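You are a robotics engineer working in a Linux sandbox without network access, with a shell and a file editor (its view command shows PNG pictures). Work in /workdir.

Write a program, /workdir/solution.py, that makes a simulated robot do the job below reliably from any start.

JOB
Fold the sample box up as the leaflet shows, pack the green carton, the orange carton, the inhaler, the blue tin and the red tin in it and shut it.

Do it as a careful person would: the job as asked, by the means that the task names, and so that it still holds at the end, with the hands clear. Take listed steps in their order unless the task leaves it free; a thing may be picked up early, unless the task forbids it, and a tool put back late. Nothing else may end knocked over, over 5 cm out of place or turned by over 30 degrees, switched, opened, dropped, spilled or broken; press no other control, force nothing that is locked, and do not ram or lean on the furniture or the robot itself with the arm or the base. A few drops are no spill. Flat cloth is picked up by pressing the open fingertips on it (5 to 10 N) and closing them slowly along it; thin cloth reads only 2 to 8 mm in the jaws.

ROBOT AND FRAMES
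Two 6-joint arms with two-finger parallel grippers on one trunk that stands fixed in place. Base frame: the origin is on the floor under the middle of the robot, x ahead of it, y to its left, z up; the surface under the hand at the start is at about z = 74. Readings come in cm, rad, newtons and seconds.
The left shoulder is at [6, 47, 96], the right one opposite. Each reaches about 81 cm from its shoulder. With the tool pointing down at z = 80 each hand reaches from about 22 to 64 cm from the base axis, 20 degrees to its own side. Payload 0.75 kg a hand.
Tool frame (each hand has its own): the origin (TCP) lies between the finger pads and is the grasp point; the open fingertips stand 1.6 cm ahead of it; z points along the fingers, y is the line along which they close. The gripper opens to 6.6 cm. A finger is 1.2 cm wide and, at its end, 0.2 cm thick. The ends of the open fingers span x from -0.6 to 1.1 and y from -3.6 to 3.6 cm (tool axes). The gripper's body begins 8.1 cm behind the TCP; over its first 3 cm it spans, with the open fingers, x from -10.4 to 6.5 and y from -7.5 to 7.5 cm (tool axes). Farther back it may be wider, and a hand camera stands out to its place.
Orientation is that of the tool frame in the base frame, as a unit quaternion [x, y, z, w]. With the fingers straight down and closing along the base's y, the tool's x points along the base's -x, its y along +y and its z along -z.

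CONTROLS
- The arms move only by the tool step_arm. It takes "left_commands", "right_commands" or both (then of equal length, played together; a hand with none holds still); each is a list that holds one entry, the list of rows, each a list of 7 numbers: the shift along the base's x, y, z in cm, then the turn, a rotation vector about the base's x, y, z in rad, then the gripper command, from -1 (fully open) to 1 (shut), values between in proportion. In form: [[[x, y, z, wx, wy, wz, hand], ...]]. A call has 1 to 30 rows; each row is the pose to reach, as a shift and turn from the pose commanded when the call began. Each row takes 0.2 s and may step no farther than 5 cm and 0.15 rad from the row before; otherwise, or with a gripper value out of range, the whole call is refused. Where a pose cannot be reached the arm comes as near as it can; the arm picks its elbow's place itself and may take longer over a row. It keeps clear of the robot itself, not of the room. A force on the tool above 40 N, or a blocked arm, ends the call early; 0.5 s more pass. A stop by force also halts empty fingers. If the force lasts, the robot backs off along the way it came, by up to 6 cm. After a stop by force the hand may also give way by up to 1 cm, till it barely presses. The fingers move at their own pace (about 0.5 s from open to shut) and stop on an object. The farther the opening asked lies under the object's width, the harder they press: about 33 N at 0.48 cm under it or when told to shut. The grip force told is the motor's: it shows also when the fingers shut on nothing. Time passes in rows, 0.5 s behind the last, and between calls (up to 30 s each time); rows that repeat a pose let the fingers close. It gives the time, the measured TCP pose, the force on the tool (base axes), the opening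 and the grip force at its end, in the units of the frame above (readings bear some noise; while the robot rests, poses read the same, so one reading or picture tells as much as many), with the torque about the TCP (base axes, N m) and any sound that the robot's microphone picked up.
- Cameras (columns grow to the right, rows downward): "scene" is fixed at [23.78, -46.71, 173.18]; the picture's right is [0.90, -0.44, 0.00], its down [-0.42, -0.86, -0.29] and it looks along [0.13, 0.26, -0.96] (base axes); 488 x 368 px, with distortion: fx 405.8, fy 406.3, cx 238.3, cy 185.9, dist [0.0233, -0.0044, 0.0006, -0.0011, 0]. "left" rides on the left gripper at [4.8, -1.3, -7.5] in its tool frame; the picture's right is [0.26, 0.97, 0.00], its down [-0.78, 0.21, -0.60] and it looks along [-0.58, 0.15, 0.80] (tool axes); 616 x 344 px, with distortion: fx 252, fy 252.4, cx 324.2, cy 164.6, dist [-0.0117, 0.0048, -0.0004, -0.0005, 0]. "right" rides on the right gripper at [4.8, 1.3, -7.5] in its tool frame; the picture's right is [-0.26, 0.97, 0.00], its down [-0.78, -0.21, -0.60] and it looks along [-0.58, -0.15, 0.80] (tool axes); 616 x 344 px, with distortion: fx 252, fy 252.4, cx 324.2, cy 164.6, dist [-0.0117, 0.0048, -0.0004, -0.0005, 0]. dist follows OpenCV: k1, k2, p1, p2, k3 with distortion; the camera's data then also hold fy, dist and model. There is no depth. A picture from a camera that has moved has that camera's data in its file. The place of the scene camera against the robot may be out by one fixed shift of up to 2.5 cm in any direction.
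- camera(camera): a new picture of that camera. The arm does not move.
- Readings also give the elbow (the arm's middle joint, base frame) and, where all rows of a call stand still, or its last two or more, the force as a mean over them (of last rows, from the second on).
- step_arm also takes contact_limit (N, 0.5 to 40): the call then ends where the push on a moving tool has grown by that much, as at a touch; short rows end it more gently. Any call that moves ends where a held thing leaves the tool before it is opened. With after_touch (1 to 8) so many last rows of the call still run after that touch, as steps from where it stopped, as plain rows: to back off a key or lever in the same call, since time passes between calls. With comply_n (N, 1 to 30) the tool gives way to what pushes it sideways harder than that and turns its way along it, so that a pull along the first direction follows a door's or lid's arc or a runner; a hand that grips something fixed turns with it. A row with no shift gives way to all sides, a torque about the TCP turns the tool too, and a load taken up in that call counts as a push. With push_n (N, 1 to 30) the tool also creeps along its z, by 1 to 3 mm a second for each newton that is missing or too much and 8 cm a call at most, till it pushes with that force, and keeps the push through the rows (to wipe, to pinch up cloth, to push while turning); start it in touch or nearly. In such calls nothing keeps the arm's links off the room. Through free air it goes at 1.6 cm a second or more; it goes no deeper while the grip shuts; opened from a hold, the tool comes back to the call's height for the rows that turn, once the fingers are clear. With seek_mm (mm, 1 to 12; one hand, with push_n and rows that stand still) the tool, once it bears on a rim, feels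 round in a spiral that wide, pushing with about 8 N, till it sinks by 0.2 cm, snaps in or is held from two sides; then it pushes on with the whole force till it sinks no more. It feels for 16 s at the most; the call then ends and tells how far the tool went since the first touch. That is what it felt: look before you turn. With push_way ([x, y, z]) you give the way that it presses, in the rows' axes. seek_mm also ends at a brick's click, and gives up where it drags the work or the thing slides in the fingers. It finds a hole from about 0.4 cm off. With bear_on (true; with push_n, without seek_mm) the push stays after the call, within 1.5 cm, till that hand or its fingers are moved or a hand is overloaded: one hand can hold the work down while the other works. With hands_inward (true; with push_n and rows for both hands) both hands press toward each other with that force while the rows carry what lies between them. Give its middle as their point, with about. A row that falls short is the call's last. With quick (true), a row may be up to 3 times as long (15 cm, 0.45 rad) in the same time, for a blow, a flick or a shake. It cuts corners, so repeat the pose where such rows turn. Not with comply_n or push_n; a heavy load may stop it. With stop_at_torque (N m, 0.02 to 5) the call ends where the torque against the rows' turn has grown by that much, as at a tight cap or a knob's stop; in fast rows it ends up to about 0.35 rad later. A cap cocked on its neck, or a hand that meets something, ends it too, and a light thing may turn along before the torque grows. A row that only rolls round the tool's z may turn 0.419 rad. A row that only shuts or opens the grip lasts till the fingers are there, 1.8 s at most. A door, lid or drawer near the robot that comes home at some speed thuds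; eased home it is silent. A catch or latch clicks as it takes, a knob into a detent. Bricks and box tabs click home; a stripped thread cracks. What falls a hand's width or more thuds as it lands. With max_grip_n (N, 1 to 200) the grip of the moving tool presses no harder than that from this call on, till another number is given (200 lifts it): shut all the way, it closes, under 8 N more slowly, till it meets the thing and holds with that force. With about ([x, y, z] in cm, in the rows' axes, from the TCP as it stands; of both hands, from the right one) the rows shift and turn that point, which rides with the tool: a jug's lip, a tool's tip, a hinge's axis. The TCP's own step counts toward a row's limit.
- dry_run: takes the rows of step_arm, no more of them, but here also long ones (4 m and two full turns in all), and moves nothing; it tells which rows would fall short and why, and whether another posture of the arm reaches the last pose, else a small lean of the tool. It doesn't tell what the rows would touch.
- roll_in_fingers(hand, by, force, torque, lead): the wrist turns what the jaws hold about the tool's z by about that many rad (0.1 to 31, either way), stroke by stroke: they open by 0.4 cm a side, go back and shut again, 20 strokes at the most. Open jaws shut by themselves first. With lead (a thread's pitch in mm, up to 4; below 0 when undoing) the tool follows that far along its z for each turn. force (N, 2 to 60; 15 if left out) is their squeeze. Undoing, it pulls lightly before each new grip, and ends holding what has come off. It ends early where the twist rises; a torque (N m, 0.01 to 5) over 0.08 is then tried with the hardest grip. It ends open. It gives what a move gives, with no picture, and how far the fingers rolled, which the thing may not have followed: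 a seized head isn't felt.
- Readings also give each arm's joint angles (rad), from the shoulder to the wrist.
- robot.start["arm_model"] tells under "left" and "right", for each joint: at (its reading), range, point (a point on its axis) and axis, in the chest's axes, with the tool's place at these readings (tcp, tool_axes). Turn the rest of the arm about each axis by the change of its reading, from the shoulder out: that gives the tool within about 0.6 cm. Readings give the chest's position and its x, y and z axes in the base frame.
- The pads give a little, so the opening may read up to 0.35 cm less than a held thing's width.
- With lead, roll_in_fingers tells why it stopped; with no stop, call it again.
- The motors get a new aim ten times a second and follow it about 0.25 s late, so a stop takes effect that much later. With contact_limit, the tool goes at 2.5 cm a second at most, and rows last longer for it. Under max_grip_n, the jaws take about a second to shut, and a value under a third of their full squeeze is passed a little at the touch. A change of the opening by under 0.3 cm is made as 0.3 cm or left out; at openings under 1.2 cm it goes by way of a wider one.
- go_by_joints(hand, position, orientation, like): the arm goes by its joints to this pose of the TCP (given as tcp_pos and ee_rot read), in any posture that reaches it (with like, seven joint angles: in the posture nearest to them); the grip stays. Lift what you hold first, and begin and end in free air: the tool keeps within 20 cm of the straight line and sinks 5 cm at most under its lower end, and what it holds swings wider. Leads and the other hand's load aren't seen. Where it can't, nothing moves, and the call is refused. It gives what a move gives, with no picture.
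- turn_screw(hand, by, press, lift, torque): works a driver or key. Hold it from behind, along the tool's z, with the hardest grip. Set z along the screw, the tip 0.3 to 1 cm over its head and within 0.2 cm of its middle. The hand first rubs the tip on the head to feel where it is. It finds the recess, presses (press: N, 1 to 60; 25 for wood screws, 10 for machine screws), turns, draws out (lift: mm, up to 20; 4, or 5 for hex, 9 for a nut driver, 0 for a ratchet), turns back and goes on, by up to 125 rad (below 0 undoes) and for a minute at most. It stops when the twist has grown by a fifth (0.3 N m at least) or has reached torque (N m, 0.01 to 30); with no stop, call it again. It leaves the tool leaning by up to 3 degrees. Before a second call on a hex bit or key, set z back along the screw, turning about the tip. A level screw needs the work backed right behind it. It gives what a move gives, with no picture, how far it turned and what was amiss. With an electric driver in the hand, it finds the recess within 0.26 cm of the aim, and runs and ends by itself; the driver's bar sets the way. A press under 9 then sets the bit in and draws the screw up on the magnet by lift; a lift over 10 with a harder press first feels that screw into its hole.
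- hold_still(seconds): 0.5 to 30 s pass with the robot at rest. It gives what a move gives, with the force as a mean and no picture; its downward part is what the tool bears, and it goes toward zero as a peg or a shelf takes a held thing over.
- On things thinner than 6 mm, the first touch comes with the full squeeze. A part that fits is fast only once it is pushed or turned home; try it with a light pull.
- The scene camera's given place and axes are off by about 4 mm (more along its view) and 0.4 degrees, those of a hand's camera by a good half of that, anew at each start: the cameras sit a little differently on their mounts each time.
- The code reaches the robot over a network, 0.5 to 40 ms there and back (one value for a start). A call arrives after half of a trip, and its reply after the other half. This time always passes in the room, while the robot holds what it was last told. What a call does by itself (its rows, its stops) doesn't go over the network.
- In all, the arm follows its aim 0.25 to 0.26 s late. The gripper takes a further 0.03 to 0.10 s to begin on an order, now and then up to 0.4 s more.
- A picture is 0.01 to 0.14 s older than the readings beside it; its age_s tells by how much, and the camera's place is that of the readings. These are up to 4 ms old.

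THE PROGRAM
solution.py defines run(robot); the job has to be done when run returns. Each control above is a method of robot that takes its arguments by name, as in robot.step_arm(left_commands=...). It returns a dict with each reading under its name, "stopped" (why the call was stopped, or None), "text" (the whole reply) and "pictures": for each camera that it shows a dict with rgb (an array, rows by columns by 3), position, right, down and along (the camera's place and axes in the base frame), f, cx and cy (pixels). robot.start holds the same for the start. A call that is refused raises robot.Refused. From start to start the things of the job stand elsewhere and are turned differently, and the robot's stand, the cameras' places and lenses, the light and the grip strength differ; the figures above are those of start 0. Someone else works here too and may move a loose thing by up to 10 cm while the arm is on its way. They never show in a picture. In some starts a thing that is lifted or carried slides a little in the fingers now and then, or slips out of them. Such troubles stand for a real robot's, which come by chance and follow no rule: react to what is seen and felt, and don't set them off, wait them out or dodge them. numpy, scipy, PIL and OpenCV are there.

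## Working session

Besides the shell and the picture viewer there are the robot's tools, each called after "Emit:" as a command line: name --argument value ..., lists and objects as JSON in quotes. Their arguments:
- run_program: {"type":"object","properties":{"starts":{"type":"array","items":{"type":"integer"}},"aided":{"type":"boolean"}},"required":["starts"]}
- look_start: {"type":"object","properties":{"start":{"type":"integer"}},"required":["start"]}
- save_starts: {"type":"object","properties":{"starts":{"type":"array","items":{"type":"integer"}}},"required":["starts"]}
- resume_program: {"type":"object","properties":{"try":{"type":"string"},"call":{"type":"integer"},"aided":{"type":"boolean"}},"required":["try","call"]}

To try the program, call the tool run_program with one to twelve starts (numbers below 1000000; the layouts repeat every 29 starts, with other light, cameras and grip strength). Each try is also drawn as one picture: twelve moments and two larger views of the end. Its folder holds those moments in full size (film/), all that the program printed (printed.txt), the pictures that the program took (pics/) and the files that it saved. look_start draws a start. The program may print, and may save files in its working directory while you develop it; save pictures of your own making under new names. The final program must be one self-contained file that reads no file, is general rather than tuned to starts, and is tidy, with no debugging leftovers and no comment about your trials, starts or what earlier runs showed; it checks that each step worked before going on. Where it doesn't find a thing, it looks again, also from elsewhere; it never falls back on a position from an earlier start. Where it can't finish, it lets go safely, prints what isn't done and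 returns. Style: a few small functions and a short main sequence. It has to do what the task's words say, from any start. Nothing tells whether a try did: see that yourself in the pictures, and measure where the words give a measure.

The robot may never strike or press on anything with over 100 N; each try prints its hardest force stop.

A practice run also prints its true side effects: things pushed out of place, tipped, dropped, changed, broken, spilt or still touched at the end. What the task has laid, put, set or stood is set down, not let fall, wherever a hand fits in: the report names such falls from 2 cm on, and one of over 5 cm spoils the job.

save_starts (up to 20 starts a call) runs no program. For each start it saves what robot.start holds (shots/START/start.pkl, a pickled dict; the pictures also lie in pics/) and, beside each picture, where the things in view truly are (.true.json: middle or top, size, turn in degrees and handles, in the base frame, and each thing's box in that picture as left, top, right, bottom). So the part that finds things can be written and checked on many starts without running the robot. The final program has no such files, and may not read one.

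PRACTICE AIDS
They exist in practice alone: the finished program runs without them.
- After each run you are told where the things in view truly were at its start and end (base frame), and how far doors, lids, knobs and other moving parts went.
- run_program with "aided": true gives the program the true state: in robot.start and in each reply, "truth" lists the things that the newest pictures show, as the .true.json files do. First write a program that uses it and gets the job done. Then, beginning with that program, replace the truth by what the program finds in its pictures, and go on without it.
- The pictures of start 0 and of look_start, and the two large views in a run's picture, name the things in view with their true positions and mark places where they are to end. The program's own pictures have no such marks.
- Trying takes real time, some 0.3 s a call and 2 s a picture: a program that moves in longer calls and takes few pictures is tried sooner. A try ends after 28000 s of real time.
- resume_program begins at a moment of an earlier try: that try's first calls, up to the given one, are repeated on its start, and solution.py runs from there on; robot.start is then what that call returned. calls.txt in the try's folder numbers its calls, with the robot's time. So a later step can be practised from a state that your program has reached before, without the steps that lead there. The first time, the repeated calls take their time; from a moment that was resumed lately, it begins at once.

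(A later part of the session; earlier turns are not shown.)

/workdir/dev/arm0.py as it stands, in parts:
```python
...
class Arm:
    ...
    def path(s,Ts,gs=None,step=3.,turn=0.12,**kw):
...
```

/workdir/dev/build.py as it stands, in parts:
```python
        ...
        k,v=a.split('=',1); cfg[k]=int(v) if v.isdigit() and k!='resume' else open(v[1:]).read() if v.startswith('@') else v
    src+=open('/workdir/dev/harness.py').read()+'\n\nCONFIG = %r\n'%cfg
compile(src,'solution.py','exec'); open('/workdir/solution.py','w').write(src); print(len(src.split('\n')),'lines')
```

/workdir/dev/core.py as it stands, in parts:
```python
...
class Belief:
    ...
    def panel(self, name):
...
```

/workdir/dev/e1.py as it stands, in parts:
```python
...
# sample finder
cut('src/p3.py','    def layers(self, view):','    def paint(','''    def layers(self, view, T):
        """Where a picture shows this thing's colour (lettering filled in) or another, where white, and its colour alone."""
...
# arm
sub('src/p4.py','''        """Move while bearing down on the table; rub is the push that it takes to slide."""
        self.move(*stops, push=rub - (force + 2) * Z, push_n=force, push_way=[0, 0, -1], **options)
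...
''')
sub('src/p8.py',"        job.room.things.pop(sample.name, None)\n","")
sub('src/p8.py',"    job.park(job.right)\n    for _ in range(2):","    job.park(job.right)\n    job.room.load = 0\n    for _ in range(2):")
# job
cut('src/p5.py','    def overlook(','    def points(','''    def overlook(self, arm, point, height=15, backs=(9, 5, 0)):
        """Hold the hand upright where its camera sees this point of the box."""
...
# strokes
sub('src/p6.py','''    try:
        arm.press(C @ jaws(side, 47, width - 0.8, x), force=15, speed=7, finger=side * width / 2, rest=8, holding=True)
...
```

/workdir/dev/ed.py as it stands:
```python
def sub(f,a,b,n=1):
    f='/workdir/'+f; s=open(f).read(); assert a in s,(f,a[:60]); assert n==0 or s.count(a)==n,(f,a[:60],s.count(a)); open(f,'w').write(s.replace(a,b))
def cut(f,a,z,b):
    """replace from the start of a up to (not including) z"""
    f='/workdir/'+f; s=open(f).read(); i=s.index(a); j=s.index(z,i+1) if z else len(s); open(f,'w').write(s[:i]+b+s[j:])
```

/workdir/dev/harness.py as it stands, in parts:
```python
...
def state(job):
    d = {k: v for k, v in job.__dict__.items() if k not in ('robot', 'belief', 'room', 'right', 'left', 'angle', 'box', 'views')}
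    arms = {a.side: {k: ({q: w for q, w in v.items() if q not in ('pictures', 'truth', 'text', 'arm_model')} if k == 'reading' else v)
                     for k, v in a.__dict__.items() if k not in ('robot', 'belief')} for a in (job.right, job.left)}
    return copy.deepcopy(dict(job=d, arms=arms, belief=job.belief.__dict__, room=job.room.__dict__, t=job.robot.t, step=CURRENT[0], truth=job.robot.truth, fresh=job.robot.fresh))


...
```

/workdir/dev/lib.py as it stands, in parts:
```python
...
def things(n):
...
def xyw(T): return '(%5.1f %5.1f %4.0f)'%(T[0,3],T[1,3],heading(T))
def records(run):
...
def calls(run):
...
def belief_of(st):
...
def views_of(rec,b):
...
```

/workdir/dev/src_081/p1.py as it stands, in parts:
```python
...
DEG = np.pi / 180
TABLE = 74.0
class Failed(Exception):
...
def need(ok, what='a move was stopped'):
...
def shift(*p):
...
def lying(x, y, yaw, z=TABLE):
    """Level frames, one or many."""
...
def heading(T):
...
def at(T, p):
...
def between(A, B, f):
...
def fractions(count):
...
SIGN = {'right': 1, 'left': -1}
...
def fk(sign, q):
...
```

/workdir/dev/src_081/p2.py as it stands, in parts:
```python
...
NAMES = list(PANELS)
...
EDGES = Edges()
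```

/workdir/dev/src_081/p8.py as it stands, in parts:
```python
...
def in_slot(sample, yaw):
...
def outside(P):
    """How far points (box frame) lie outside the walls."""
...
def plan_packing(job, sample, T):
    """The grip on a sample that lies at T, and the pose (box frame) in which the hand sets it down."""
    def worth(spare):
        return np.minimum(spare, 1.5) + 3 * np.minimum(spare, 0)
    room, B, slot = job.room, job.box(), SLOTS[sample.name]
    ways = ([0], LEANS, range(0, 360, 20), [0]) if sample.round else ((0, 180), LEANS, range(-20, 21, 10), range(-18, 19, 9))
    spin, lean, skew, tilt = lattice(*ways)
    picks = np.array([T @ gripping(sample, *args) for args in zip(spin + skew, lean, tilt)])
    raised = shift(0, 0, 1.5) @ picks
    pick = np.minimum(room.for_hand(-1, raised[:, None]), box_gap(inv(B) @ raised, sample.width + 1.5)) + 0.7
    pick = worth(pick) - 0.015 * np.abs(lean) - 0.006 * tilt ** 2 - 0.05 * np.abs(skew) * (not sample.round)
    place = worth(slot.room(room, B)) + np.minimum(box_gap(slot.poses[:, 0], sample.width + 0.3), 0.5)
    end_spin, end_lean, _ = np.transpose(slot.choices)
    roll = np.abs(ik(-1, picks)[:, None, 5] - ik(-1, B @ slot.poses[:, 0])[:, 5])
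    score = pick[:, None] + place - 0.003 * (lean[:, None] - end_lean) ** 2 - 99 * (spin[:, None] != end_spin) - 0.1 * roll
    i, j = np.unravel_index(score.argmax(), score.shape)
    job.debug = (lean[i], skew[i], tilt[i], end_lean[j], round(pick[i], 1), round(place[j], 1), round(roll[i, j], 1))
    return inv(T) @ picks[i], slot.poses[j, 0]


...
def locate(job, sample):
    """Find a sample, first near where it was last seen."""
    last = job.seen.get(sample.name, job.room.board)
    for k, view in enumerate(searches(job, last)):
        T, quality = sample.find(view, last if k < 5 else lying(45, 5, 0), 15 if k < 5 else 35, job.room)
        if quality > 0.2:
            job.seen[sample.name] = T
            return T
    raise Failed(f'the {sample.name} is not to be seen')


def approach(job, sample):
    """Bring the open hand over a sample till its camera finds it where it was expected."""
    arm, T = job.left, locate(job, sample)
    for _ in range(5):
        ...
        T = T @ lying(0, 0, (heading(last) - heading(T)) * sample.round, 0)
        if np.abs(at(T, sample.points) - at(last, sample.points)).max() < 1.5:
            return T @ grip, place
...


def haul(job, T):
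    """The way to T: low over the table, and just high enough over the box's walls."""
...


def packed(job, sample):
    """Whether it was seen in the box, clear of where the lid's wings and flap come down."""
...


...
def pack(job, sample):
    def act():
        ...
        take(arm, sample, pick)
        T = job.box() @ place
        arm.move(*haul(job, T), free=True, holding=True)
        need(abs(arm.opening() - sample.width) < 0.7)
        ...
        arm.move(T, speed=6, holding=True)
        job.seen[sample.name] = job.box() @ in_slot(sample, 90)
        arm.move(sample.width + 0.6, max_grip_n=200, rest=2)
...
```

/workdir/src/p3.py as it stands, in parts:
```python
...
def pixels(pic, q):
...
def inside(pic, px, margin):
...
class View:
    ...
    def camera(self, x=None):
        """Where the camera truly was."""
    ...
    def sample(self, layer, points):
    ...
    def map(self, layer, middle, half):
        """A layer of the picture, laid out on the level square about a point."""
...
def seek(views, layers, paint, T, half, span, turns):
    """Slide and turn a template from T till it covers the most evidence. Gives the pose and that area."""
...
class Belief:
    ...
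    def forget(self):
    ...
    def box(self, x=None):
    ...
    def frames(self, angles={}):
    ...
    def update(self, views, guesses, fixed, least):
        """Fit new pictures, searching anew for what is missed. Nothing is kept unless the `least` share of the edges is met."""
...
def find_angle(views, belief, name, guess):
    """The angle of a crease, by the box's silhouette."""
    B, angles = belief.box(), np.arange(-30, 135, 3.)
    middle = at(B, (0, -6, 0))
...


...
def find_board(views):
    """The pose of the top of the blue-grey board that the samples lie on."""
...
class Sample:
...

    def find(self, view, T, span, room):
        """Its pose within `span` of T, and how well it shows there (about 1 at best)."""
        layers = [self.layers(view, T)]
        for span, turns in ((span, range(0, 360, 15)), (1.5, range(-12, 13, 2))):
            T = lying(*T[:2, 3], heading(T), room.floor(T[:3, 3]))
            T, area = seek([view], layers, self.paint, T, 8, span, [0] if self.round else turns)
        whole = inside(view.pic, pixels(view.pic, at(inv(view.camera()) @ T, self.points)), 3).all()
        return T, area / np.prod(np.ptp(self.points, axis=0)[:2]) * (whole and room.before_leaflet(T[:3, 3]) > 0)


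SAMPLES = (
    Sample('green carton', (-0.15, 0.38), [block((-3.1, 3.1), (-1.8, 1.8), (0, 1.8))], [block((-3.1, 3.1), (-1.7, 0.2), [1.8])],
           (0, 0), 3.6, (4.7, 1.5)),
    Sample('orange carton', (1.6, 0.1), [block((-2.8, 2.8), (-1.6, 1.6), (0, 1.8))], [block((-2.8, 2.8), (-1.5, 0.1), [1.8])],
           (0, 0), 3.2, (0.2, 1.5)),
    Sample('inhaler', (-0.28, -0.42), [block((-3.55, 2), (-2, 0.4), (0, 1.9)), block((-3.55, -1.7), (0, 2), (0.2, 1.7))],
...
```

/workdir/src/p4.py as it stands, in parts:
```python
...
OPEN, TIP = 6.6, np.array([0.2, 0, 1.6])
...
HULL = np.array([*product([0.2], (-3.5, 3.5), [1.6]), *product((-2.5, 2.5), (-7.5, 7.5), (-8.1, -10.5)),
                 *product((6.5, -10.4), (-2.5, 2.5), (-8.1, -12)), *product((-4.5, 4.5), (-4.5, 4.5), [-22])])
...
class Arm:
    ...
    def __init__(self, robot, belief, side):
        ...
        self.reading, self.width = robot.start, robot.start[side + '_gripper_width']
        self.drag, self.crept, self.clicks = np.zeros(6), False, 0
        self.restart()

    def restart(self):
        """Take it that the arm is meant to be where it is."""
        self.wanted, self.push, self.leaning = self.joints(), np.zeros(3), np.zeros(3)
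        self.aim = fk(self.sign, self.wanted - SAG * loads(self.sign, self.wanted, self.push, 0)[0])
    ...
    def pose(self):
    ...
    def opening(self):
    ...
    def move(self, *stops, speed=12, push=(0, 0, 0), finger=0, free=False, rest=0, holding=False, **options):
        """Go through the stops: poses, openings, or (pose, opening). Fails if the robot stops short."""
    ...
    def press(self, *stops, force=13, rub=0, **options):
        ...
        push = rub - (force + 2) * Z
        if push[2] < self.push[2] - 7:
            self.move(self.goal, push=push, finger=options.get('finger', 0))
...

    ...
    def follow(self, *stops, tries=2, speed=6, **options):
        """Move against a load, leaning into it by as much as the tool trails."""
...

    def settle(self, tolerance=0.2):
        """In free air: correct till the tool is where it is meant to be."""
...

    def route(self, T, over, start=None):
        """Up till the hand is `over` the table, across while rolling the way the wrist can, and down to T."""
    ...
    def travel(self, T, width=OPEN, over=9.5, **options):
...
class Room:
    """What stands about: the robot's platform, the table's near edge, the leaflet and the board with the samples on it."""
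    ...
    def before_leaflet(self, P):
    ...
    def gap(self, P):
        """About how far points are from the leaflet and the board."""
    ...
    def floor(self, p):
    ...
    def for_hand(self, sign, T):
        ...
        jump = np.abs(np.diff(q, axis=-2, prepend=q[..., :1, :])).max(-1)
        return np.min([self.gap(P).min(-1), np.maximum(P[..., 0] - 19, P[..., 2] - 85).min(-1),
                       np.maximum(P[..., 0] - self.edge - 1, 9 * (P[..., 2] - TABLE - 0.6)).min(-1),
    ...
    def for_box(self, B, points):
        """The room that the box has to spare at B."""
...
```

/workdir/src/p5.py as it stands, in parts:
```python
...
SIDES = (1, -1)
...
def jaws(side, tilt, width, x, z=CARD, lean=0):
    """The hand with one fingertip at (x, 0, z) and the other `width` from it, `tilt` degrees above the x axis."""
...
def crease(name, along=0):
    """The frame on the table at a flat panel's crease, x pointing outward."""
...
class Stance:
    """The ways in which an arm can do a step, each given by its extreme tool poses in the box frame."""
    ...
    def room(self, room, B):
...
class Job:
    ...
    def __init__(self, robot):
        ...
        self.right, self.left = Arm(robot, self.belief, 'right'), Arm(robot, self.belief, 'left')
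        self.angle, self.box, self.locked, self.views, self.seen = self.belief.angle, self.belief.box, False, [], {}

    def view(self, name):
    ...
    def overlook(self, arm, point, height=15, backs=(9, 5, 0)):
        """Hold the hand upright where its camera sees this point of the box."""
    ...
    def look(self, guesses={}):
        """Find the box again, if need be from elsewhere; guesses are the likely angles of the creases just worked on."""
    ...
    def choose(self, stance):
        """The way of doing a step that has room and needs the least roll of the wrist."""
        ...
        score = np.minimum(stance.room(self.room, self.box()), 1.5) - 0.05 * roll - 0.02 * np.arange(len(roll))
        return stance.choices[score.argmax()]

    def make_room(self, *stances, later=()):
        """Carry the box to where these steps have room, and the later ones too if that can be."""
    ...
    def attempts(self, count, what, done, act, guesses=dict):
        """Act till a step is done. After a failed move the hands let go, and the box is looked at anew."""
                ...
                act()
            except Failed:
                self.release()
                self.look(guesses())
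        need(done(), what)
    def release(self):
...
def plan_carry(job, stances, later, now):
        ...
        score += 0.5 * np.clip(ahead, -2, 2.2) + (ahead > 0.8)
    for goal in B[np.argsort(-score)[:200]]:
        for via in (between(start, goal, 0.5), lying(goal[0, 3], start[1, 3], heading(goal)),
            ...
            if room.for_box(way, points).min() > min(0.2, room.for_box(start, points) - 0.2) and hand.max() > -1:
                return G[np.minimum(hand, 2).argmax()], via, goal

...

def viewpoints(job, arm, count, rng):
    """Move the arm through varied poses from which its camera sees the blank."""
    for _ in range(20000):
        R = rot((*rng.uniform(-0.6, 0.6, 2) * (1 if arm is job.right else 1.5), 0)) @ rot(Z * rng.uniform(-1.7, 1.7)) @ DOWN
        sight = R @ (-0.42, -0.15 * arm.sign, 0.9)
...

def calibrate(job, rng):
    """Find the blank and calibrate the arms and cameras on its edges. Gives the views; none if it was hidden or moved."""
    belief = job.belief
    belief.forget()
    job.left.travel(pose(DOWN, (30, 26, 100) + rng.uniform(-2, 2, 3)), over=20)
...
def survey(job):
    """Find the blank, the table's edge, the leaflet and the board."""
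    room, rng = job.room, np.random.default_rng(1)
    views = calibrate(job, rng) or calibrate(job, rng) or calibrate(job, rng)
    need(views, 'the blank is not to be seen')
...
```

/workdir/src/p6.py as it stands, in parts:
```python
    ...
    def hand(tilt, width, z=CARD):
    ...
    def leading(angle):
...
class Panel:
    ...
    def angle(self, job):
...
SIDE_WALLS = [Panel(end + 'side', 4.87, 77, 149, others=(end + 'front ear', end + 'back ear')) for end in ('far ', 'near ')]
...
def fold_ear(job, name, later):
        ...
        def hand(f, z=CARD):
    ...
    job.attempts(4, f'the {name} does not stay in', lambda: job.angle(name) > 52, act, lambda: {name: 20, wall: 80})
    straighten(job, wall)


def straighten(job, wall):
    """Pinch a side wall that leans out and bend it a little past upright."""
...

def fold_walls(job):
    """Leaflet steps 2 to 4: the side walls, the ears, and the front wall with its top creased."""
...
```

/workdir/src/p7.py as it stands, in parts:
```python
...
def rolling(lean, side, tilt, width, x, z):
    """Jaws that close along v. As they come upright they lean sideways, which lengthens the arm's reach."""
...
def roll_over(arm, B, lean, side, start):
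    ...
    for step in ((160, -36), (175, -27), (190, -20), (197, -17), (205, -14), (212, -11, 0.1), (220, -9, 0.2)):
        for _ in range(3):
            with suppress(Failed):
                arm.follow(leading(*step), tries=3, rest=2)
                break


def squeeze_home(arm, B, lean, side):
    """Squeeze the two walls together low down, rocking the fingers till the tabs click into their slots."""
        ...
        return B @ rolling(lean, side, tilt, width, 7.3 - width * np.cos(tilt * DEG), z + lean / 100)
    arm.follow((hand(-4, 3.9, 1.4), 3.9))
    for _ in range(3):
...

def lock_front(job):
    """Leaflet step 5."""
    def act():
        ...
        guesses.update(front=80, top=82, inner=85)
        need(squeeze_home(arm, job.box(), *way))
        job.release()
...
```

```bash
cd /workdir/dev; cat > rb2.py <<'E'
from lib import *
import glob
MID=np.array([*product((-2,2.4),(-5.6,5.6),[-3])])
rows=[]
for d in sorted(glob.glob('/workdir/runs/082_start*')+glob.glob('/workdir/runs/08[01]_start*')):
    run=d.split('/')[-1]
    try: cs=calls(run)
    except Exception: continue
    for t,nm,kw,r,br,who in cs:
        s='left' if 'left_commands' in kw else 'right'
        m=re.search(r"(left|right) hand out of reach.*?\((row.*?)\)",r.get('text',''))
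        bad=bool(m and 'body' in m[2])
        q=np.delete(r[s+'_joint angles'],2); T=fk(SIGN[s],q); w=r[s+'_gripper_width']
        def mg(H): P=at(T,H); return np.maximum(P[:,0]-19,P[:,2]-85).min()
        rows.append((mg(MID),mg(HULL),mg(HULL[:2]),bad,run,t,who,w,T[:3,3].round(1),T[:3,2].round(2),T[:3,1].round(2)))
rows.sort(key=lambda r:r[0])
seen=set()
for r in rows:
    k=(r[4],r[3],int(r[5]/25))
    if (r[0]<1.2 or r[3]) and k not in seen:
        seen.add(k); print('mid %.1f hull %.1f tip %.1f'%r[:3],'BAD' if r[3] else '   ',*r[4:])
E
python rb2.py | head -70; python - <<'E'
import pickle,sys
sys.path.insert(0,'/workdir/dev')
from lib import *
for n in range(0,29):
    T=things(n); P={s.name:np.array(T[s.name]['centre'][:2]) for s in SAMPLES if s.name in T}
    def pts(s): t=T[s.name]; return at(lying(*t['centre'][:2],t['yaw']),s.points)[:,:2]
    out=[]
    for s in SAMPLES:
        if s.name not in T: out.append('--'); continue
        d=[]
        for o in SAMPLES[SAMPLES.index(s)+1:]:
            if o.name in T:
                h=cv2.convexHull(pts(o).astype(np.float32)); d.append(min(-cv2.pointPolygonTest(h,tuple(map(float,p)),True) for p in pts(s)))
        if d: out.append('%.1f'%min(d))
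    print(n,*out,end=' | ')
E
```

```text
mid -3.5 hull -1.3 tip -1.3     082_start12 1044.5 carry 0.19 [ 21.2 -12.6  78.3] [-0.01 -0.03 -1.  ] [ 1.   -0.08 -0.01]
mid -2.6 hull -0.4 tip -0.4 BAD 082_start12 839.7 let_go 3.04 [ 22.  -11.4  79.3] [-0.02 -0.04 -1.  ] [ 0.97 -0.22 -0.01]
mid -2.4 hull 0.1 tip 0.1     082_start12 869.6 carry 0.19 [ 22.4 -11.3  77.9] [-0.01 -0.03 -1.  ] [ 0.97 -0.24 -0.01]
mid -2.4 hull -0.5 tip -0.5 BAD 082_start12 814.6 carry 3.04 [ 22.  -11.3  79.4] [-0.02 -0.03 -1.  ] [-0.97  0.22  0.01]
mid -2.4 hull -0.5 tip -0.5 BAD 082_start12 853.8 let_go 3.04 [ 22.  -11.3  79.5] [-0.02 -0.03 -1.  ] [-0.97  0.22  0.01]
mid -2.3 hull -0.4 tip -0.4 BAD 082_start12 757.4 carry 2.94 [ 22.1 -11.   79.5] [-0.01 -0.03 -1.  ] [-0.97  0.23  0.01]
mid -2.2 hull -0.5 tip -0.5 BAD 082_start12 785.7 carry 2.94 [ 22.  -11.   79.7] [-0.01 -0.03 -1.  ] [-0.98  0.22  0.01]
mid -1.9 hull 0.4 tip 0.4     082_start1 791.9 carry 0.2 [ 22.8 -12.6  78.2] [-0.06  0.04 -1.  ] [ 0.97 -0.24 -0.06]
mid -1.7 hull 0.4 tip 0.4 BAD 082_start8 539.4 act 4.95 [ 23.  -28.1  79.3] [-0.03 -0.03 -1.  ] [-0.99  0.1   0.03]
mid -1.7 hull 0.6 tip 0.6     082_start1 571.8 let_go 6.47 [ 23.  -23.8  79.5] [-0.05  0.03 -1.  ] [ 0.97 -0.23 -0.06]
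mid -1.6 hull 0.8 tip 0.8 BAD 082_start1 569.9 act 4.95 [ 23.2 -23.4  78.6] [-0.04  0.04 -1.  ] [ 0.97 -0.22 -0.05]
mid -1.5 hull 0.5 tip 0.5     082_start1 900.8 carry 0.18 [ 23.1 -16.   78.4] [-0.05  0.04 -1.  ] [ 1.    0.04 -0.05]
mid -1.5 hull 0.7 tip 0.7     082_start8 541.2 let_go 6.42 [ 23.2 -28.4  80.3] [-0.03 -0.04 -1.  ] [-0.99  0.1   0.02]
mid -1.4 hull 1.1 tip 1.1     082_start12 760.0 let_go 4.45 [ 23.6 -11.7  79.8] [-0.03 -0.05 -1.  ] [-0.97  0.23  0.01]
mid -1.1 hull 1.3 tip 1.3     082_start12 788.0 let_go 4.45 [ 23.8 -11.7  80.2] [-0.02 -0.05 -1.  ] [-0.98  0.22  0.01]
mid -1.1 hull 1.3 tip 1.3     082_start12 841.5 let_go 4.54 [ 23.7 -12.2  79.7] [-0.03 -0.05 -1.  ] [ 0.97 -0.23 -0.01]
mid -1.1 hull 1.3 tip 1.3     082_start12 803.0 let_go 4.45 [ 23.7 -11.9  80. ] [-0.03 -0.05 -1.  ] [ 0.97 -0.24 -0.02]
mid -0.6 hull 1.7 tip 1.7     082_start12 540.5 travel 5.0 [ 24.2 -21.9  81.1] [-0.02 -0.02 -1.  ] [ 0.99 -0.12 -0.01]
mid -0.2 hull 2.0 tip 2.0     082_start7 588.2 travel 4.95 [ 24.5 -29.1  81.2] [ 0. -0. -1.] [-1.   -0.02 -0.  ]
mid 0.3 hull -0.0 tip 2.3     080_start14 253.6 press 6.6 [ 24.9 -30.5  76.3] [-0.08  0.03 -1.  ] [-0.99  0.14  0.08]
mid 0.4 hull 2.7 tip 2.7     082_start1 350.4 travel 3.04 [ 25.1 -15.2  81.8] [-0.06  0.05 -1.  ] [ 0.97 -0.22 -0.07]
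mid 0.5 hull -0.1 tip 2.5     080_start14 217.6 press 6.6 [ 25.1 -30.2  76.3] [-0.08  0.03 -1.  ] [-0.98  0.16  0.08]
mid 0.5 hull 2.8 tip 2.8     082_start8 380.3 travel 5.01 [ 25.2 -21.4  81. ] [-0.03 -0.03 -1.  ] [ 0.98 -0.18 -0.03]
mid 0.5 hull 1.3 tip 2.9     082_start1 264.1 carry 0.18 [ 25.3 -14.7  78.4] [-0.05  0.05 -1.  ] [ 0.95 -0.29 -0.06]
mid 0.5 hull 1.7 tip 2.9     080_start14 236.4 stroke 6.6 [ 25.4 -29.7  78.7] [-0.    0.05 -1.  ] [-0.99  0.15  0.01]
mid 0.7 hull 2.9 tip 4.4     082_start4 9.0 travel 6.6 [ 25.5 -12.   86. ] [ 0.47 -0.35 -0.81] [-0.79  0.24 -0.57]
mid 0.7 hull 3.0 tip 4.1     082_start12 8.9 travel 6.59 [25.1 -5.3 86.1] [ 0.47 -0.35 -0.81] [-0.79  0.24 -0.56]
mid 0.8 hull 0.1 tip 3.2     082_start8 336.2 press 6.51 [ 25.5 -29.1  76.2] [-0.1  -0.07 -0.99] [ 0.85  0.51 -0.12]
mid 0.8 hull -0.0 tip 2.7     080_start0 161.2 press 6.61 [ 25.3 -30.7  76.3] [-0.08 -0.03 -1.  ] [-0.99 -0.1   0.09]
mid 0.9 hull 2.4 tip 3.7     082_start7 90.5 travel 6.38 [ 25.9 -23.7  79.3] [-0.01  0.   -1.  ] [-0.91  0.42  0.  ]
mid 1.0 hull 2.5 tip 3.6     082_start2 1200.8 travel 3.01 [ 26.  -20.   82.2] [ 0.06  0.56 -0.82] [-0.99  0.11  0.  ]
mid 1.1 hull 3.4 tip 3.4     082_start1 422.3 travel 5.02 [ 25.8 -15.1  81.2] [-0.06  0.05 -1.  ] [ 0.96 -0.29 -0.07]
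mid 1.2 hull -0.7 tip 3.7     080_start14 96.4 press 6.57 [ 26.  -24.3  75.9] [-0.02  0.04 -1.  ] [ 0.96 -0.29 -0.03]
mid 8.1 hull 1.2 tip 13.3 BAD 082_start9 138.5 press 2.23 [ 33.3 -23.5  76.6] [ 0.75 -0.18 -0.64] [-0.62  0.14 -0.77]
0 3.3 3.2 3.0 3.8 | 1 3.2 3.2 2.8 3.7 | 2 3.2 3.2 2.9 3.9 | 3 3.2 3.3 2.9 3.8 | 4 3.2 3.2 3.0 3.8 | 5 3.2 3.3 2.9 3.8 | 6 3.1 3.3 2.9 3.8 | 7 3.2 3.2 3.0 3.8 | 8 3.2 3.2 2.9 3.7 | 9 3.2 3.2 3.0 3.8 | 10 3.2 3.2 2.9 3.8 | 11 3.2 3.2 2.9 3.8 | 12 3.2 3.2 3.1 3.8 | 13 3.2 3.3 2.9 3.8 | 14 3.2 3.2 2.9 3.8 | 15 3.2 3.1 3.0 3.8 | 16 3.2 3.2 2.9 3.7 | 17 3.3 3.1 3.0 3.8 | 18 3.2 3.2 2.9 3.8 | 19 3.2 3.2 3.0 3.8 | 20 3.2 3.2 3.0 3.8 | 21 3.2 3.2 3.0 3.8 | 22 3.2 3.3 2.9 3.8 | 23 3.2 3.2 2.9 3.8 | 24 3.2 3.2 3.0 3.7 | 25 3.2 3.2 2.9 3.8 | 26 3.2 3.2 2.9 3.8 | 27 3.2 3.2 3.0 3.8 | 28 3.3 3.1 2.9 3.8 | 
```

```bash
cd /workdir; cp -r src dev/src_082; cd dev; python mv.py 082; python - <<'E'
from ed import *
# robot body, stops
sub('src/p4.py',"np.maximum(P[..., 0] - 19, P[..., 2] - 85).min(-1),","np.maximum(P[..., 0] - np.where(HULL[:, 2] > 0, 20.3, 19), P[..., 2] - 85).min(-1),")
sub('src/p4.py',"if push[2] < self.push[2] - 7:","if abs(push[2] - self.push[2]) > 7:")
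sub('src/p4.py',"""                self.restart()
                slipped""","""                self.restart()
                if f'({self.other.side} hand)' in (stopped or ''):
                    self.other.reading = self.reading
                    self.other.restart()
                slipped""")
sub('src/p4.py',"self.drag, self.crept, self.clicks = np.zeros(6), False, 0","self.drag, self.crept, self.clicks, self.other = np.zeros(6), False, 0, None")
sub('src/p4.py',"""    def settle(self""",'''    def insist(self, *stops, **options):
        """Follow, and take it up again where a stop cuts it short."""
        for _ in range(3):
            with suppress(Failed):
                return self.follow(*stops, **options)

    def settle(self''')
sub('src/p5.py',"""        self.angle, self.box, self.locked, self.views, self.seen = self.belief.angle, self.belief.box, False, [], {}
""",'''        self.right.other, self.left.other = self.left, self.right
        self.angle, self.box, self.locked, self.views, self.seen = self.belief.angle, self.belief.box, False, [], {}
        self.rng, self.failures = np.random.default_rng(1), 0

    def varied(self, scores):
        """The scores of plans, shaken the more the more moves have just failed, so that the same is not tried again."""
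        return scores + self.rng.normal(0, 0.25 * min(self.failures, 4), np.shape(scores))
''')
sub('src/p5.py',"return stance.choices[score.argmax()]","return stance.choices[self.varied(score).argmax()]")
sub('src/p5.py',"""                act()
            except Failed:
                self.release()""","""                act()
                self.failures = 0
            except Failed:
                self.failures += 1
                self.release()""")
sub('src/p5.py',"    for goal in B[np.argsort(-score)[:200]]:","    B = B[np.argsort(-job.varied(score))]\n    for goal in [*B[:100], *B[100::len(B) // 100 + 1]]:")
sub('src/p5.py',"return G[np.minimum(hand, 2).argmax()], via, goal","return G[job.varied(np.where(hand > -1, np.minimum(hand, 2), -99)).argmax()], via, goal")
sub('src/p5.py',"def viewpoints(job, arm, count, rng):","def viewpoints(job, arm, count):")
sub('src/p5.py','''its camera sees the blank."""
''','''its camera sees the blank."""
    rng = job.rng
''')
sub('src/p5.py',"def calibrate(job, rng):","def calibrate(job):")
sub('src/p5.py',"    belief = job.belief\n    belief.forget()","    belief, rng = job.belief, job.rng\n    belief.forget()")
sub('src/p5.py',"viewpoints(job, arm, count, rng)","viewpoints(job, arm, count)")
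sub('src/p5.py',"""    room, rng = job.room, np.random.default_rng(1)
    views = calibrate(job, rng) or calibrate(job, rng) or calibrate(job, rng)""","""    room, views = job.room, calibrate(job) or calibrate(job) or calibrate(job)""")
# straighten
cut('src/p6.py',"def straighten(job, wall):","def fold_walls",'''PINCH = {wall.name: Stance('right', lambda side: [crease(wall.name) @ jaws(side, 0, 4.4, -1.2, 1)], SIDES, slack=1)
         for wall in SIDE_WALLS}


def straighten(job, wall, later=()):
    """Pinch a side wall that leans out and bend it a little past upright."""
    def act():
        job.make_room(PINCH[wall], later=later)
        arm, C, (side,) = job.right, job.box() @ crease(wall), job.choose(PINCH[wall])
        arm.travel(C @ jaws(side, 0, 4.4, 4.87 * np.cos(job.angle(wall) * DEG) - 2.5, 5.5), 4.4)
        arm.move(C @ jaws(side, 0, 4.4, -1.2, 1), (C @ jaws(side, 0, 0.3, -0.15, 1), 0.3), 0, C @ jaws(side, 14, 0.3, -0.35, 1), rest=6)
        arm.move((C @ jaws(side, 0, 4, -1.5, 1.5), 4), C @ jaws(side, 0, 4, -1.5, 6.5), free=True)
        job.overlook(arm, crease(wall)[:3, 3])
        job.look({wall: 81})
    with suppress(Failed):
        job.attempts(2, f'the {wall} leans', lambda: job.angle(wall) > 76, act, lambda: {wall: 80})


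''')
sub('src/p6.py',"    straighten(job, wall)\n","    straighten(job, wall, later)\n")
# lock
sub('src/p7.py',"""        for _ in range(3):
            with suppress(Failed):
                arm.follow(leading(*step), tries=3, rest=2)
                break
""","""        arm.insist(leading(*step), tries=3, rest=2)
""")
cut('src/p7.py',"    arm.follow((hand(-4, 3.9, 1.4), 3.9))","def lock_front","""    arm.insist((hand(-4, 3.9, 1.4), 3.9))
    for _ in range(3):
        for width, z in ((3.6, 0.65), (2.6, 0.6)):
            arm.insist((hand(0, width, z), width), tries=3)
        arm.insist((hand(0, 1.9, 0.6), 0), tries=1, rest=8, max_grip_n=200)
        for _ in range(5):
            for tilt, z in ((-11, 0.8), (1, 0.6)):
                arm.insist(hand(tilt, arm.opening() - 0.15, z), tries=1, rest=3)
            if arm.clicks >= 2 and arm.opening() < 1:
                return
    if arm.opening() > 0.9:
        arm.insist((hand(0, OPEN, 1), OPEN), (B @ rolling(lean, side, -20, OPEN, 1.5, 4.5), OPEN))
        raise Failed('the tabs do not take')


""")
sub('src/p7.py',"need(squeeze_home(arm, job.box(), *way))","squeeze_home(arm, job.box(), *way)")
sub('src/p3.py',"np.arange(-30, 135, 3.)","np.arange(-30, 109, 3.)")
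# samples
cut('src/p3.py',"    def find(self, view, T, span, room):","SAMPLES = (",'''    def find(self, view, T, span, room):
        """Its pose within `span` of T, and how well it shows there (about 1 at best). In doubt, it has not moved."""
        def search(T, span, turns):
            return seek([view], layers, self.paint, lying(*T[:2, 3], heading(T), room.floor(T[:3, 3])), 8, span, [0] if self.round else turns)
        layers, fine = [self.layers(view, T)], range(-12, 13, 2)
        stayed, moved = search(search(T, 1, range(-16, 17, 8))[0], 0.5, fine), search(search(T, span, range(0, 360, 15))[0], 1.5, fine)
        T, area = stayed if stayed[1] > 0.8 * moved[1] and self.apart(stayed[0], moved[0]) > 2.5 else moved
        whole = inside(view.pic, pixels(view.pic, at(inv(view.camera()) @ T, self.points)), 3).all()
        return T, area / np.prod(np.ptp(self.points, axis=0)[:2]) * (whole and room.before_leaflet(T[:3, 3]) > 0)

    def apart(self, A, B):
        return np.abs(at(A, self.points) - at(B, self.points)).max()


''')
sub('src/p8.py',"np.abs(at(T, sample.points) - at(last, sample.points)).max() < 1.5","sample.apart(T, last) < 1.5")
sub('src/p8.py',"""    pick = worth(pick) - 0.015""","""    if T[2, 3] < room.board[2, 3] - 0.3:
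        pick = np.minimum(pick, (np.abs(at(inv(room.board) @ picks, HULL[:2])[..., :2]) - (8, 14)).max(-1).min(-1) - 0.7)
    pick = job.varied(worth(pick)) - 0.015""")
cut('src/p8.py',"def haul(job, T):","def packed",'''def haul(job, T, held):
    """The way to T with these points held in the hand: low over the other samples, and just high enough over the box's walls."""
    way = job.left.route(T, 4.4)[:-1]
    way = way[:1] * 3 + [between(A, B, f) for A, B in zip(way, way[1:]) for f in fractions(4)]
    rise = [np.interp(outside(at(inv(job.box()) @ P, held)).min(), (2, 8), (7, 4.8)) - at(P, np.r_[held, HULL])[:, 2].min() for P in way]
    return [shift(0, 0, max(0, TABLE + up)) @ P for P, up in zip(way, rise)]


''')
sub('src/p8.py',"""        T = job.box() @ place
        arm.move(*haul(job, T), free=True, holding=True)""","""        T, S = job.box() @ place, job.seen[sample.name]
        arm.move(*haul(job, T, at(inv(arm.pose()) @ S, sample.points)), free=True, holding=True)""")
sub('src/p8.py',"job.seen[sample.name] = job.box() @ in_slot(sample, 90)","job.seen[sample.name] = T @ inv(pick) @ S")
sub('dev/harness.py',"if k not in ('robot', 'belief')} for a","if k not in ('robot', 'belief', 'other')} for a")
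E
cat c7.py | head -40; grep -n "heading(last)" -B6 -A4 ../src/p8.py
```

```text
082_start1 
082_start10 
082_start12 t1164 inhaler moved [-3.7 -8.7]; t1164 blue tin moved [-3.2 -5. ]; t1164 red tin moved [-0.1 -2.2]; t1228 blue tin moved [-1.2 -1.6]
082_start13 t288 travel d[-18.1 -29.1 169.8] z96/98
082_start2 t583 green carton moved [-1.3  3.2]; t583 orange carton moved [-0.8  3.3]; t583 inhaler moved [-0.2  3.6]; t583 blue tin moved [0.4 3.4]; t583 red tin moved [0.3 4. ]; t591 sample board moved [-0.4  3.5]
082_start4 
082_start6 
082_start7 
082_start8 
082_start9 
import sys; sys.path.insert(0,'/workdir/dev')
from lib import *
for d in sorted(glob.glob('/workdir/runs/%s*'%sys.argv[1])):
    r=records(d.split('/')[-1])[0]; b=belief_of(r['after']); b.tint={}; V=views_of(r,b); T=r['after']['truth']
    tr=lambda n:lying(*T[n]['centre'][:2],T[n]['yaw'])
    G=tr('green carton')@shift(0,-10.8,0); t0=time.time()
    W=[v for v in V if v.name=='scene'][:3]+[V[19]]
    D,a=find_board(W); print('%s board %s %.0f edge %.1f'%(d[-7:],xyw(inv(G)@D),a,find_edge(V))); t1=time.time()
    room=Room(); room.leaflet=r['after']['room']['leaflet']; room.board=D
    for sm in SAMPLES:
        s=''
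        for v in W[::-1]:
            P,q=sm.find(v,D,15,room); E=inv(tr(sm.name))@P; bad=norm(E[:2,3])>1.5 or (not sm.round and abs(heading(E))>12)
            s+=' %.2f%s'%(q,'!' if bad else ' ')
        print('  ',sm.name[:3],s,end=';')
    print()
89-    arm, T = job.left, locate(job, sample)
90-    for _ in range(5):
91-        grip, place = plan_packing(job, sample, T)
92-        arm.travel(T @ grip @ shift(0, 0, -6), OPEN)
93-        job.views, last = [job.view('left'), job.view('scene')], T
94-        T = locate(job, sample)
95:        T = T @ lying(0, 0, (heading(last) - heading(T)) * sample.round, 0)
96-        if sample.apart(T, last) < 1.5:
97-            return T @ grip, place
98-    raise Failed(f'the {sample.name} cannot be made out')
99-
```

```bash
cd /workdir/dev; python - <<'E'
from ed import *
cut('src/p3.py',"    def find(self, view, T, span, room):","SAMPLES = (",'''    def find(self, view, T, span, room, trust):
        """Its pose within `span` of T, and how well it shows there (about 1 at best). T itself counts `trust` times as much."""
        def search(T, span, turns):
            T = lying(*T[:2, 3], heading(T), room.floor(T[:3, 3]))
            return seek([view], layers, self.paint, T, 8, span, [0] if self.round else turns)
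        layers, fine = [self.layers(view, T)], range(-12, 13, 2)
        stayed, moved = search(T, 1.5, fine), search(search(T, span, range(0, 360, 15))[0], 1.5, fine)
        T, area = stayed if trust * stayed[1] > moved[1] else moved
        whole = inside(view.pic, pixels(view.pic, at(inv(view.camera()) @ T, self.points)), 3).all()
        return T, area / np.prod(np.ptp(self.points, axis=0)[:2]) * (whole and room.before_leaflet(T[:3, 3]) > 0)


''')
sub('src/p8.py',"sample.apart(T, last) < 1.5","np.abs(at(T, sample.points) - at(last, sample.points)).max() < 1.5")
sub('src/p8.py',"15 if k < 5 else 35, job.room)","15 if k < 5 else 35, job.room, trust)")
sub('src/p8.py',"    last = job.seen.get(sample.name, job.room.board)\n","    last, trust = job.seen.get(sample.name, job.room.board), 1.25 if packed(job, sample) else 1\n")
E
python - <<'E'
import sys; sys.path.insert(0,'/workdir/dev')
from lib import *
# how did the carry in start 2 touch the board?
recs=records('082_start2'); r=[q for q in recs if abs(q['after']['t']-563.8)<1][0]['after']
room=Room(); room.__dict__.update(r['room']); b=belief_of(r); print('board',xyw(room.board),[ (k,v['centre'],v['yaw']) for k,v in r['truth'].items() if 'board' in k])
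F=b.frames()[EDGES.panel[::5]]; pts=at(F,EDGES.point[::5,None])[:,0]
for t,nm,kw,q,br,who in calls('082_start2'):
    if 563<t<584: print(t,who,[k for k in kw if 'comm' in k],q['right_tcp_pos'],q['left_tcp_pos'],br[:40])
G=lying(28,-13.5,0); s=b.box()
for via in (between(s,G,.5),lying(G[0,3],s[1,3],heading(G)),lying(s[0,3],G[1,3],heading(s))):
    way=np.array([between(P,Q,f) for P,Q in((s,via),(via,G)) for f in fractions(5)]); print(room.for_box(way,pts))
P=at(G,pts); i=room.gap(P).argmin(); print(P[i],NAMES[EDGES.panel[::5][i]])
E
```

```text
board ( 41.8   6.2   24) [('sample board', [40.9, 5.6, 74.4], -159.0)]
563.8 travel ['right_commands'] [29.74, -31.89, 88.8] [29.77, 5.56, 97.18] (39.7 -39.2 5.7) tilt 0 front=37 top=9 i
567.5 travel ['left_commands'] [29.75, -31.87, 88.84] [29.85, 23.81, 97.65] (39.7 -39.2 5.7) tilt 0 front=37 top=9 i
574.0 travel ['right_commands'] [48.99, -38.19, 81.59] [29.75, 23.88, 97.61] (39.7 -39.2 5.7) tilt 0 front=37 top=9 i
576.1 carry ['right_commands'] [48.95, -38.08, 78.0] [29.73, 23.89, 97.6] (39.7 -39.2 5.8) tilt 0 front=36 top=9 i
580.2 carry ['right_commands'] [37.37, -14.52, 78.01] [29.71, 23.94, 97.6] (27.8 -14.3 0.0) tilt 0 front=52 top=9 i
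581.5 carry ['right_commands'] [36.73, -13.75, 82.11] [29.71, 23.94, 97.6] (27.8 -14.5 -0.6) tilt 0 front=46 top=9 
583.2 travel ['right_commands'] [27.78, -23.36, 88.96] [29.7, 23.95, 97.6] (27.8 -14.5 -0.6) tilt 0 front=46 top=9 
[4.38 6.13 7.88 5.88 3.78 1.94 1.28 0.71 0.77 0.84]
[5.38 7.46 5.66 3.27 0.89 0.89 0.89 0.89 0.89 0.84]
[ 3.75  4.87  2.39 -0.13 -1.83 -1.98 -1.46 -2.22 -0.78  0.84]
[37.3  -5.49 74.52] front
```

```bash
cd /workdir/dev; cat > bd.py <<'E'
from lib import *
for d in sorted(glob.glob('/workdir/runs/082_*')+glob.glob('/workdir/runs/078_*')):
    r=records(d.split('/')[-1])[0]; b=belief_of(r['after']); T=r['after']['truth']; b.tint={}; V=views_of(r,b)
    tr=lambda n:lying(*T[n]['centre'][:2],T[n]['yaw'])
    if 'sample board' not in T: print(d,'no'); continue
    ax=T['front wall']['axis']; yaw=(np.arctan2(ax[1],ax[0])/DEG+45)%90-45
    G=b.box()@inv(lying(*T['sample box']['centre'][:2],yaw))   # truth -> belief frame
    D=G@tr('sample board')
    def err(E):
        E=inv(D)@E; E=E@lying(0,0,180*(abs(heading(E))>90),0)
        return '(%4.1f %4.1f %4.1f)'%(E[0,3],E[1,3],heading(E))
    S=[v for v in V if v.name=='scene']
    print(d[-11:],xyw(D),len(V),'now',err(r['after']['room']['board']),'scene',err(find_board(S)[0]),'last',err(find_board(V[-1:])[0]),'all',err(find_board(V)[0]),'hands',err(find_board([v for v in V if v.name!='scene'])[0]))
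E
python bd.py
```

```text
/078_start0 ( 39.9  11.2 -164) 23 now ( 0.5  0.1  1.4) scene (-0.2 -0.2  3.4) last (-0.8 -2.4  3.4) all (-0.3 -0.7  1.4) hands (-0.3 -0.7  1.4)
078_start14 ( 44.9  15.1  -66) 23 now (-0.5 -0.2  2.6) scene ( 0.2  1.4  0.6) last (-2.6  2.4 -0.4) all (-0.6  1.4 -0.4) hands (-0.7  1.8 -0.4)
078_start19 ( 48.9  10.5   -4) 23 now (-0.4 -0.1 -1.4) scene (-0.1 -0.0 -4.4) last (-0.1  3.0 -4.4) all ( 0.1  1.0 -3.4) hands (-0.0  2.2 -4.4)
/078_start2 ( 41.6   5.7 -159) 23 now ( 0.2  0.1  0.9) scene (-1.3 -0.9 -0.1) last (-1.2 -2.0  1.9) all (-0.6 -0.6 -0.1) hands (-0.3 -0.5  0.9)
078_start24 ( 59.0  13.8  157) 23 now (-0.5  1.2 -5.5) scene (-0.0  0.0 -4.5) last ( 0.2 -3.1 -2.5) all (-0.2 -0.9 -2.5) hands (-0.1 -1.1 -2.5)
078_start25 ( 54.4  16.2  -91) 23 now ( 0.2  0.1 -3.8) scene (-0.1  0.6 -3.8) last (-1.3  0.5 -8.8) all (-0.3  0.8 -3.8) hands (-0.6  0.8 -3.8)
078_start26 ( 47.2  10.3   -8) 23 now ( 0.4 -0.3 -6.2) scene ( 0.0  0.4 -3.2) last (-0.1  2.9 -3.2) all (-0.1  0.9 -3.2) hands ( 0.1  1.9 -3.2)
/078_start6 ( 49.0  10.2  -41) 23 now ( 0.7 -0.4 -3.6) scene (-0.2  0.6  1.4) last (-0.7  2.7 -2.6) all (-0.5  1.6  1.4) hands (-0.4  2.0  0.4)
/082_start1 ( 45.4  21.7 -151) 19 now (-0.9 -0.4  0.6) scene (-1.0 -0.6  0.6) last (-0.1  0.0  1.6) all (-0.8 -0.7  0.6) hands (-0.6 -0.9  1.6)
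082_start10 ( 46.1  22.4 -129) 19 now (-0.4 -0.4  0.7) scene (-0.1 -0.5  0.7) last (-0.3 -1.0 -2.3) all (-0.8 -0.4 -0.3) hands (-0.9 -0.2 -4.3)
082_start12 ( 44.7  26.5  -13) 19 now ( 0.2  1.9 -5.9) scene ( 0.3  2.2 -5.9) last (-0.6  0.9  0.1) all (-0.0  1.6 -2.9) hands (-0.0  1.6 -1.9)
082_start13 ( 40.9  24.4  128) 19 now ( 0.8 -0.4  0.6) scene ( 0.3  0.3  3.6) last ( 0.8 -0.4  0.6) all ( 0.8 -0.7  0.6) hands ( 0.8 -0.7  0.6)
/082_start2 ( 41.7   5.6 -159) 19 now (-0.3 -0.5  2.8) scene (-1.0 -0.8  1.8) last ( 0.1 -0.2  2.8) all (-0.3 -0.5  0.8) hands (-0.3 -0.5  0.8)
/082_start4 ( 38.6  23.3  -41) 19 now (-6.9 -3.8 88.4) scene (-7.4 -3.5 89.4) last (-0.5  0.8  0.4) all (-0.6  2.1  0.4) hands (-0.6  2.1  1.4)
/082_start6 ( 48.9  10.3  -41) 19 now (-0.2  0.7 -1.7) scene (-0.1  0.5  1.3) last (-0.1  0.5  2.3) all (-0.6  1.1 -0.7) hands (-0.6  1.1  0.3)
/082_start7 ( 43.6  13.3 -123) 19 now (-0.3  0.6 -1.9) scene (-0.6  0.1 -1.9) last (-0.5  0.5  0.1) all (-0.7 -0.2 -1.9) hands (-0.5 -0.4  0.1)
/082_start8 ( 44.2  15.8 -150) 19 now (-0.2 -0.7  2.2) scene (-0.7 -0.7  3.2) last ( 0.1 -0.8  3.2) all (-0.5 -0.8  2.2) hands (-0.4 -0.6  1.2)
/082_start9 ( 42.3  14.8 -169) 19 now (-0.3 -0.4  3.2) scene (-0.3 -0.4  4.2) last ( 0.2 -0.2  3.2) all (-0.1 -0.7  3.2) hands (-0.1 -0.7  3.2)
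```

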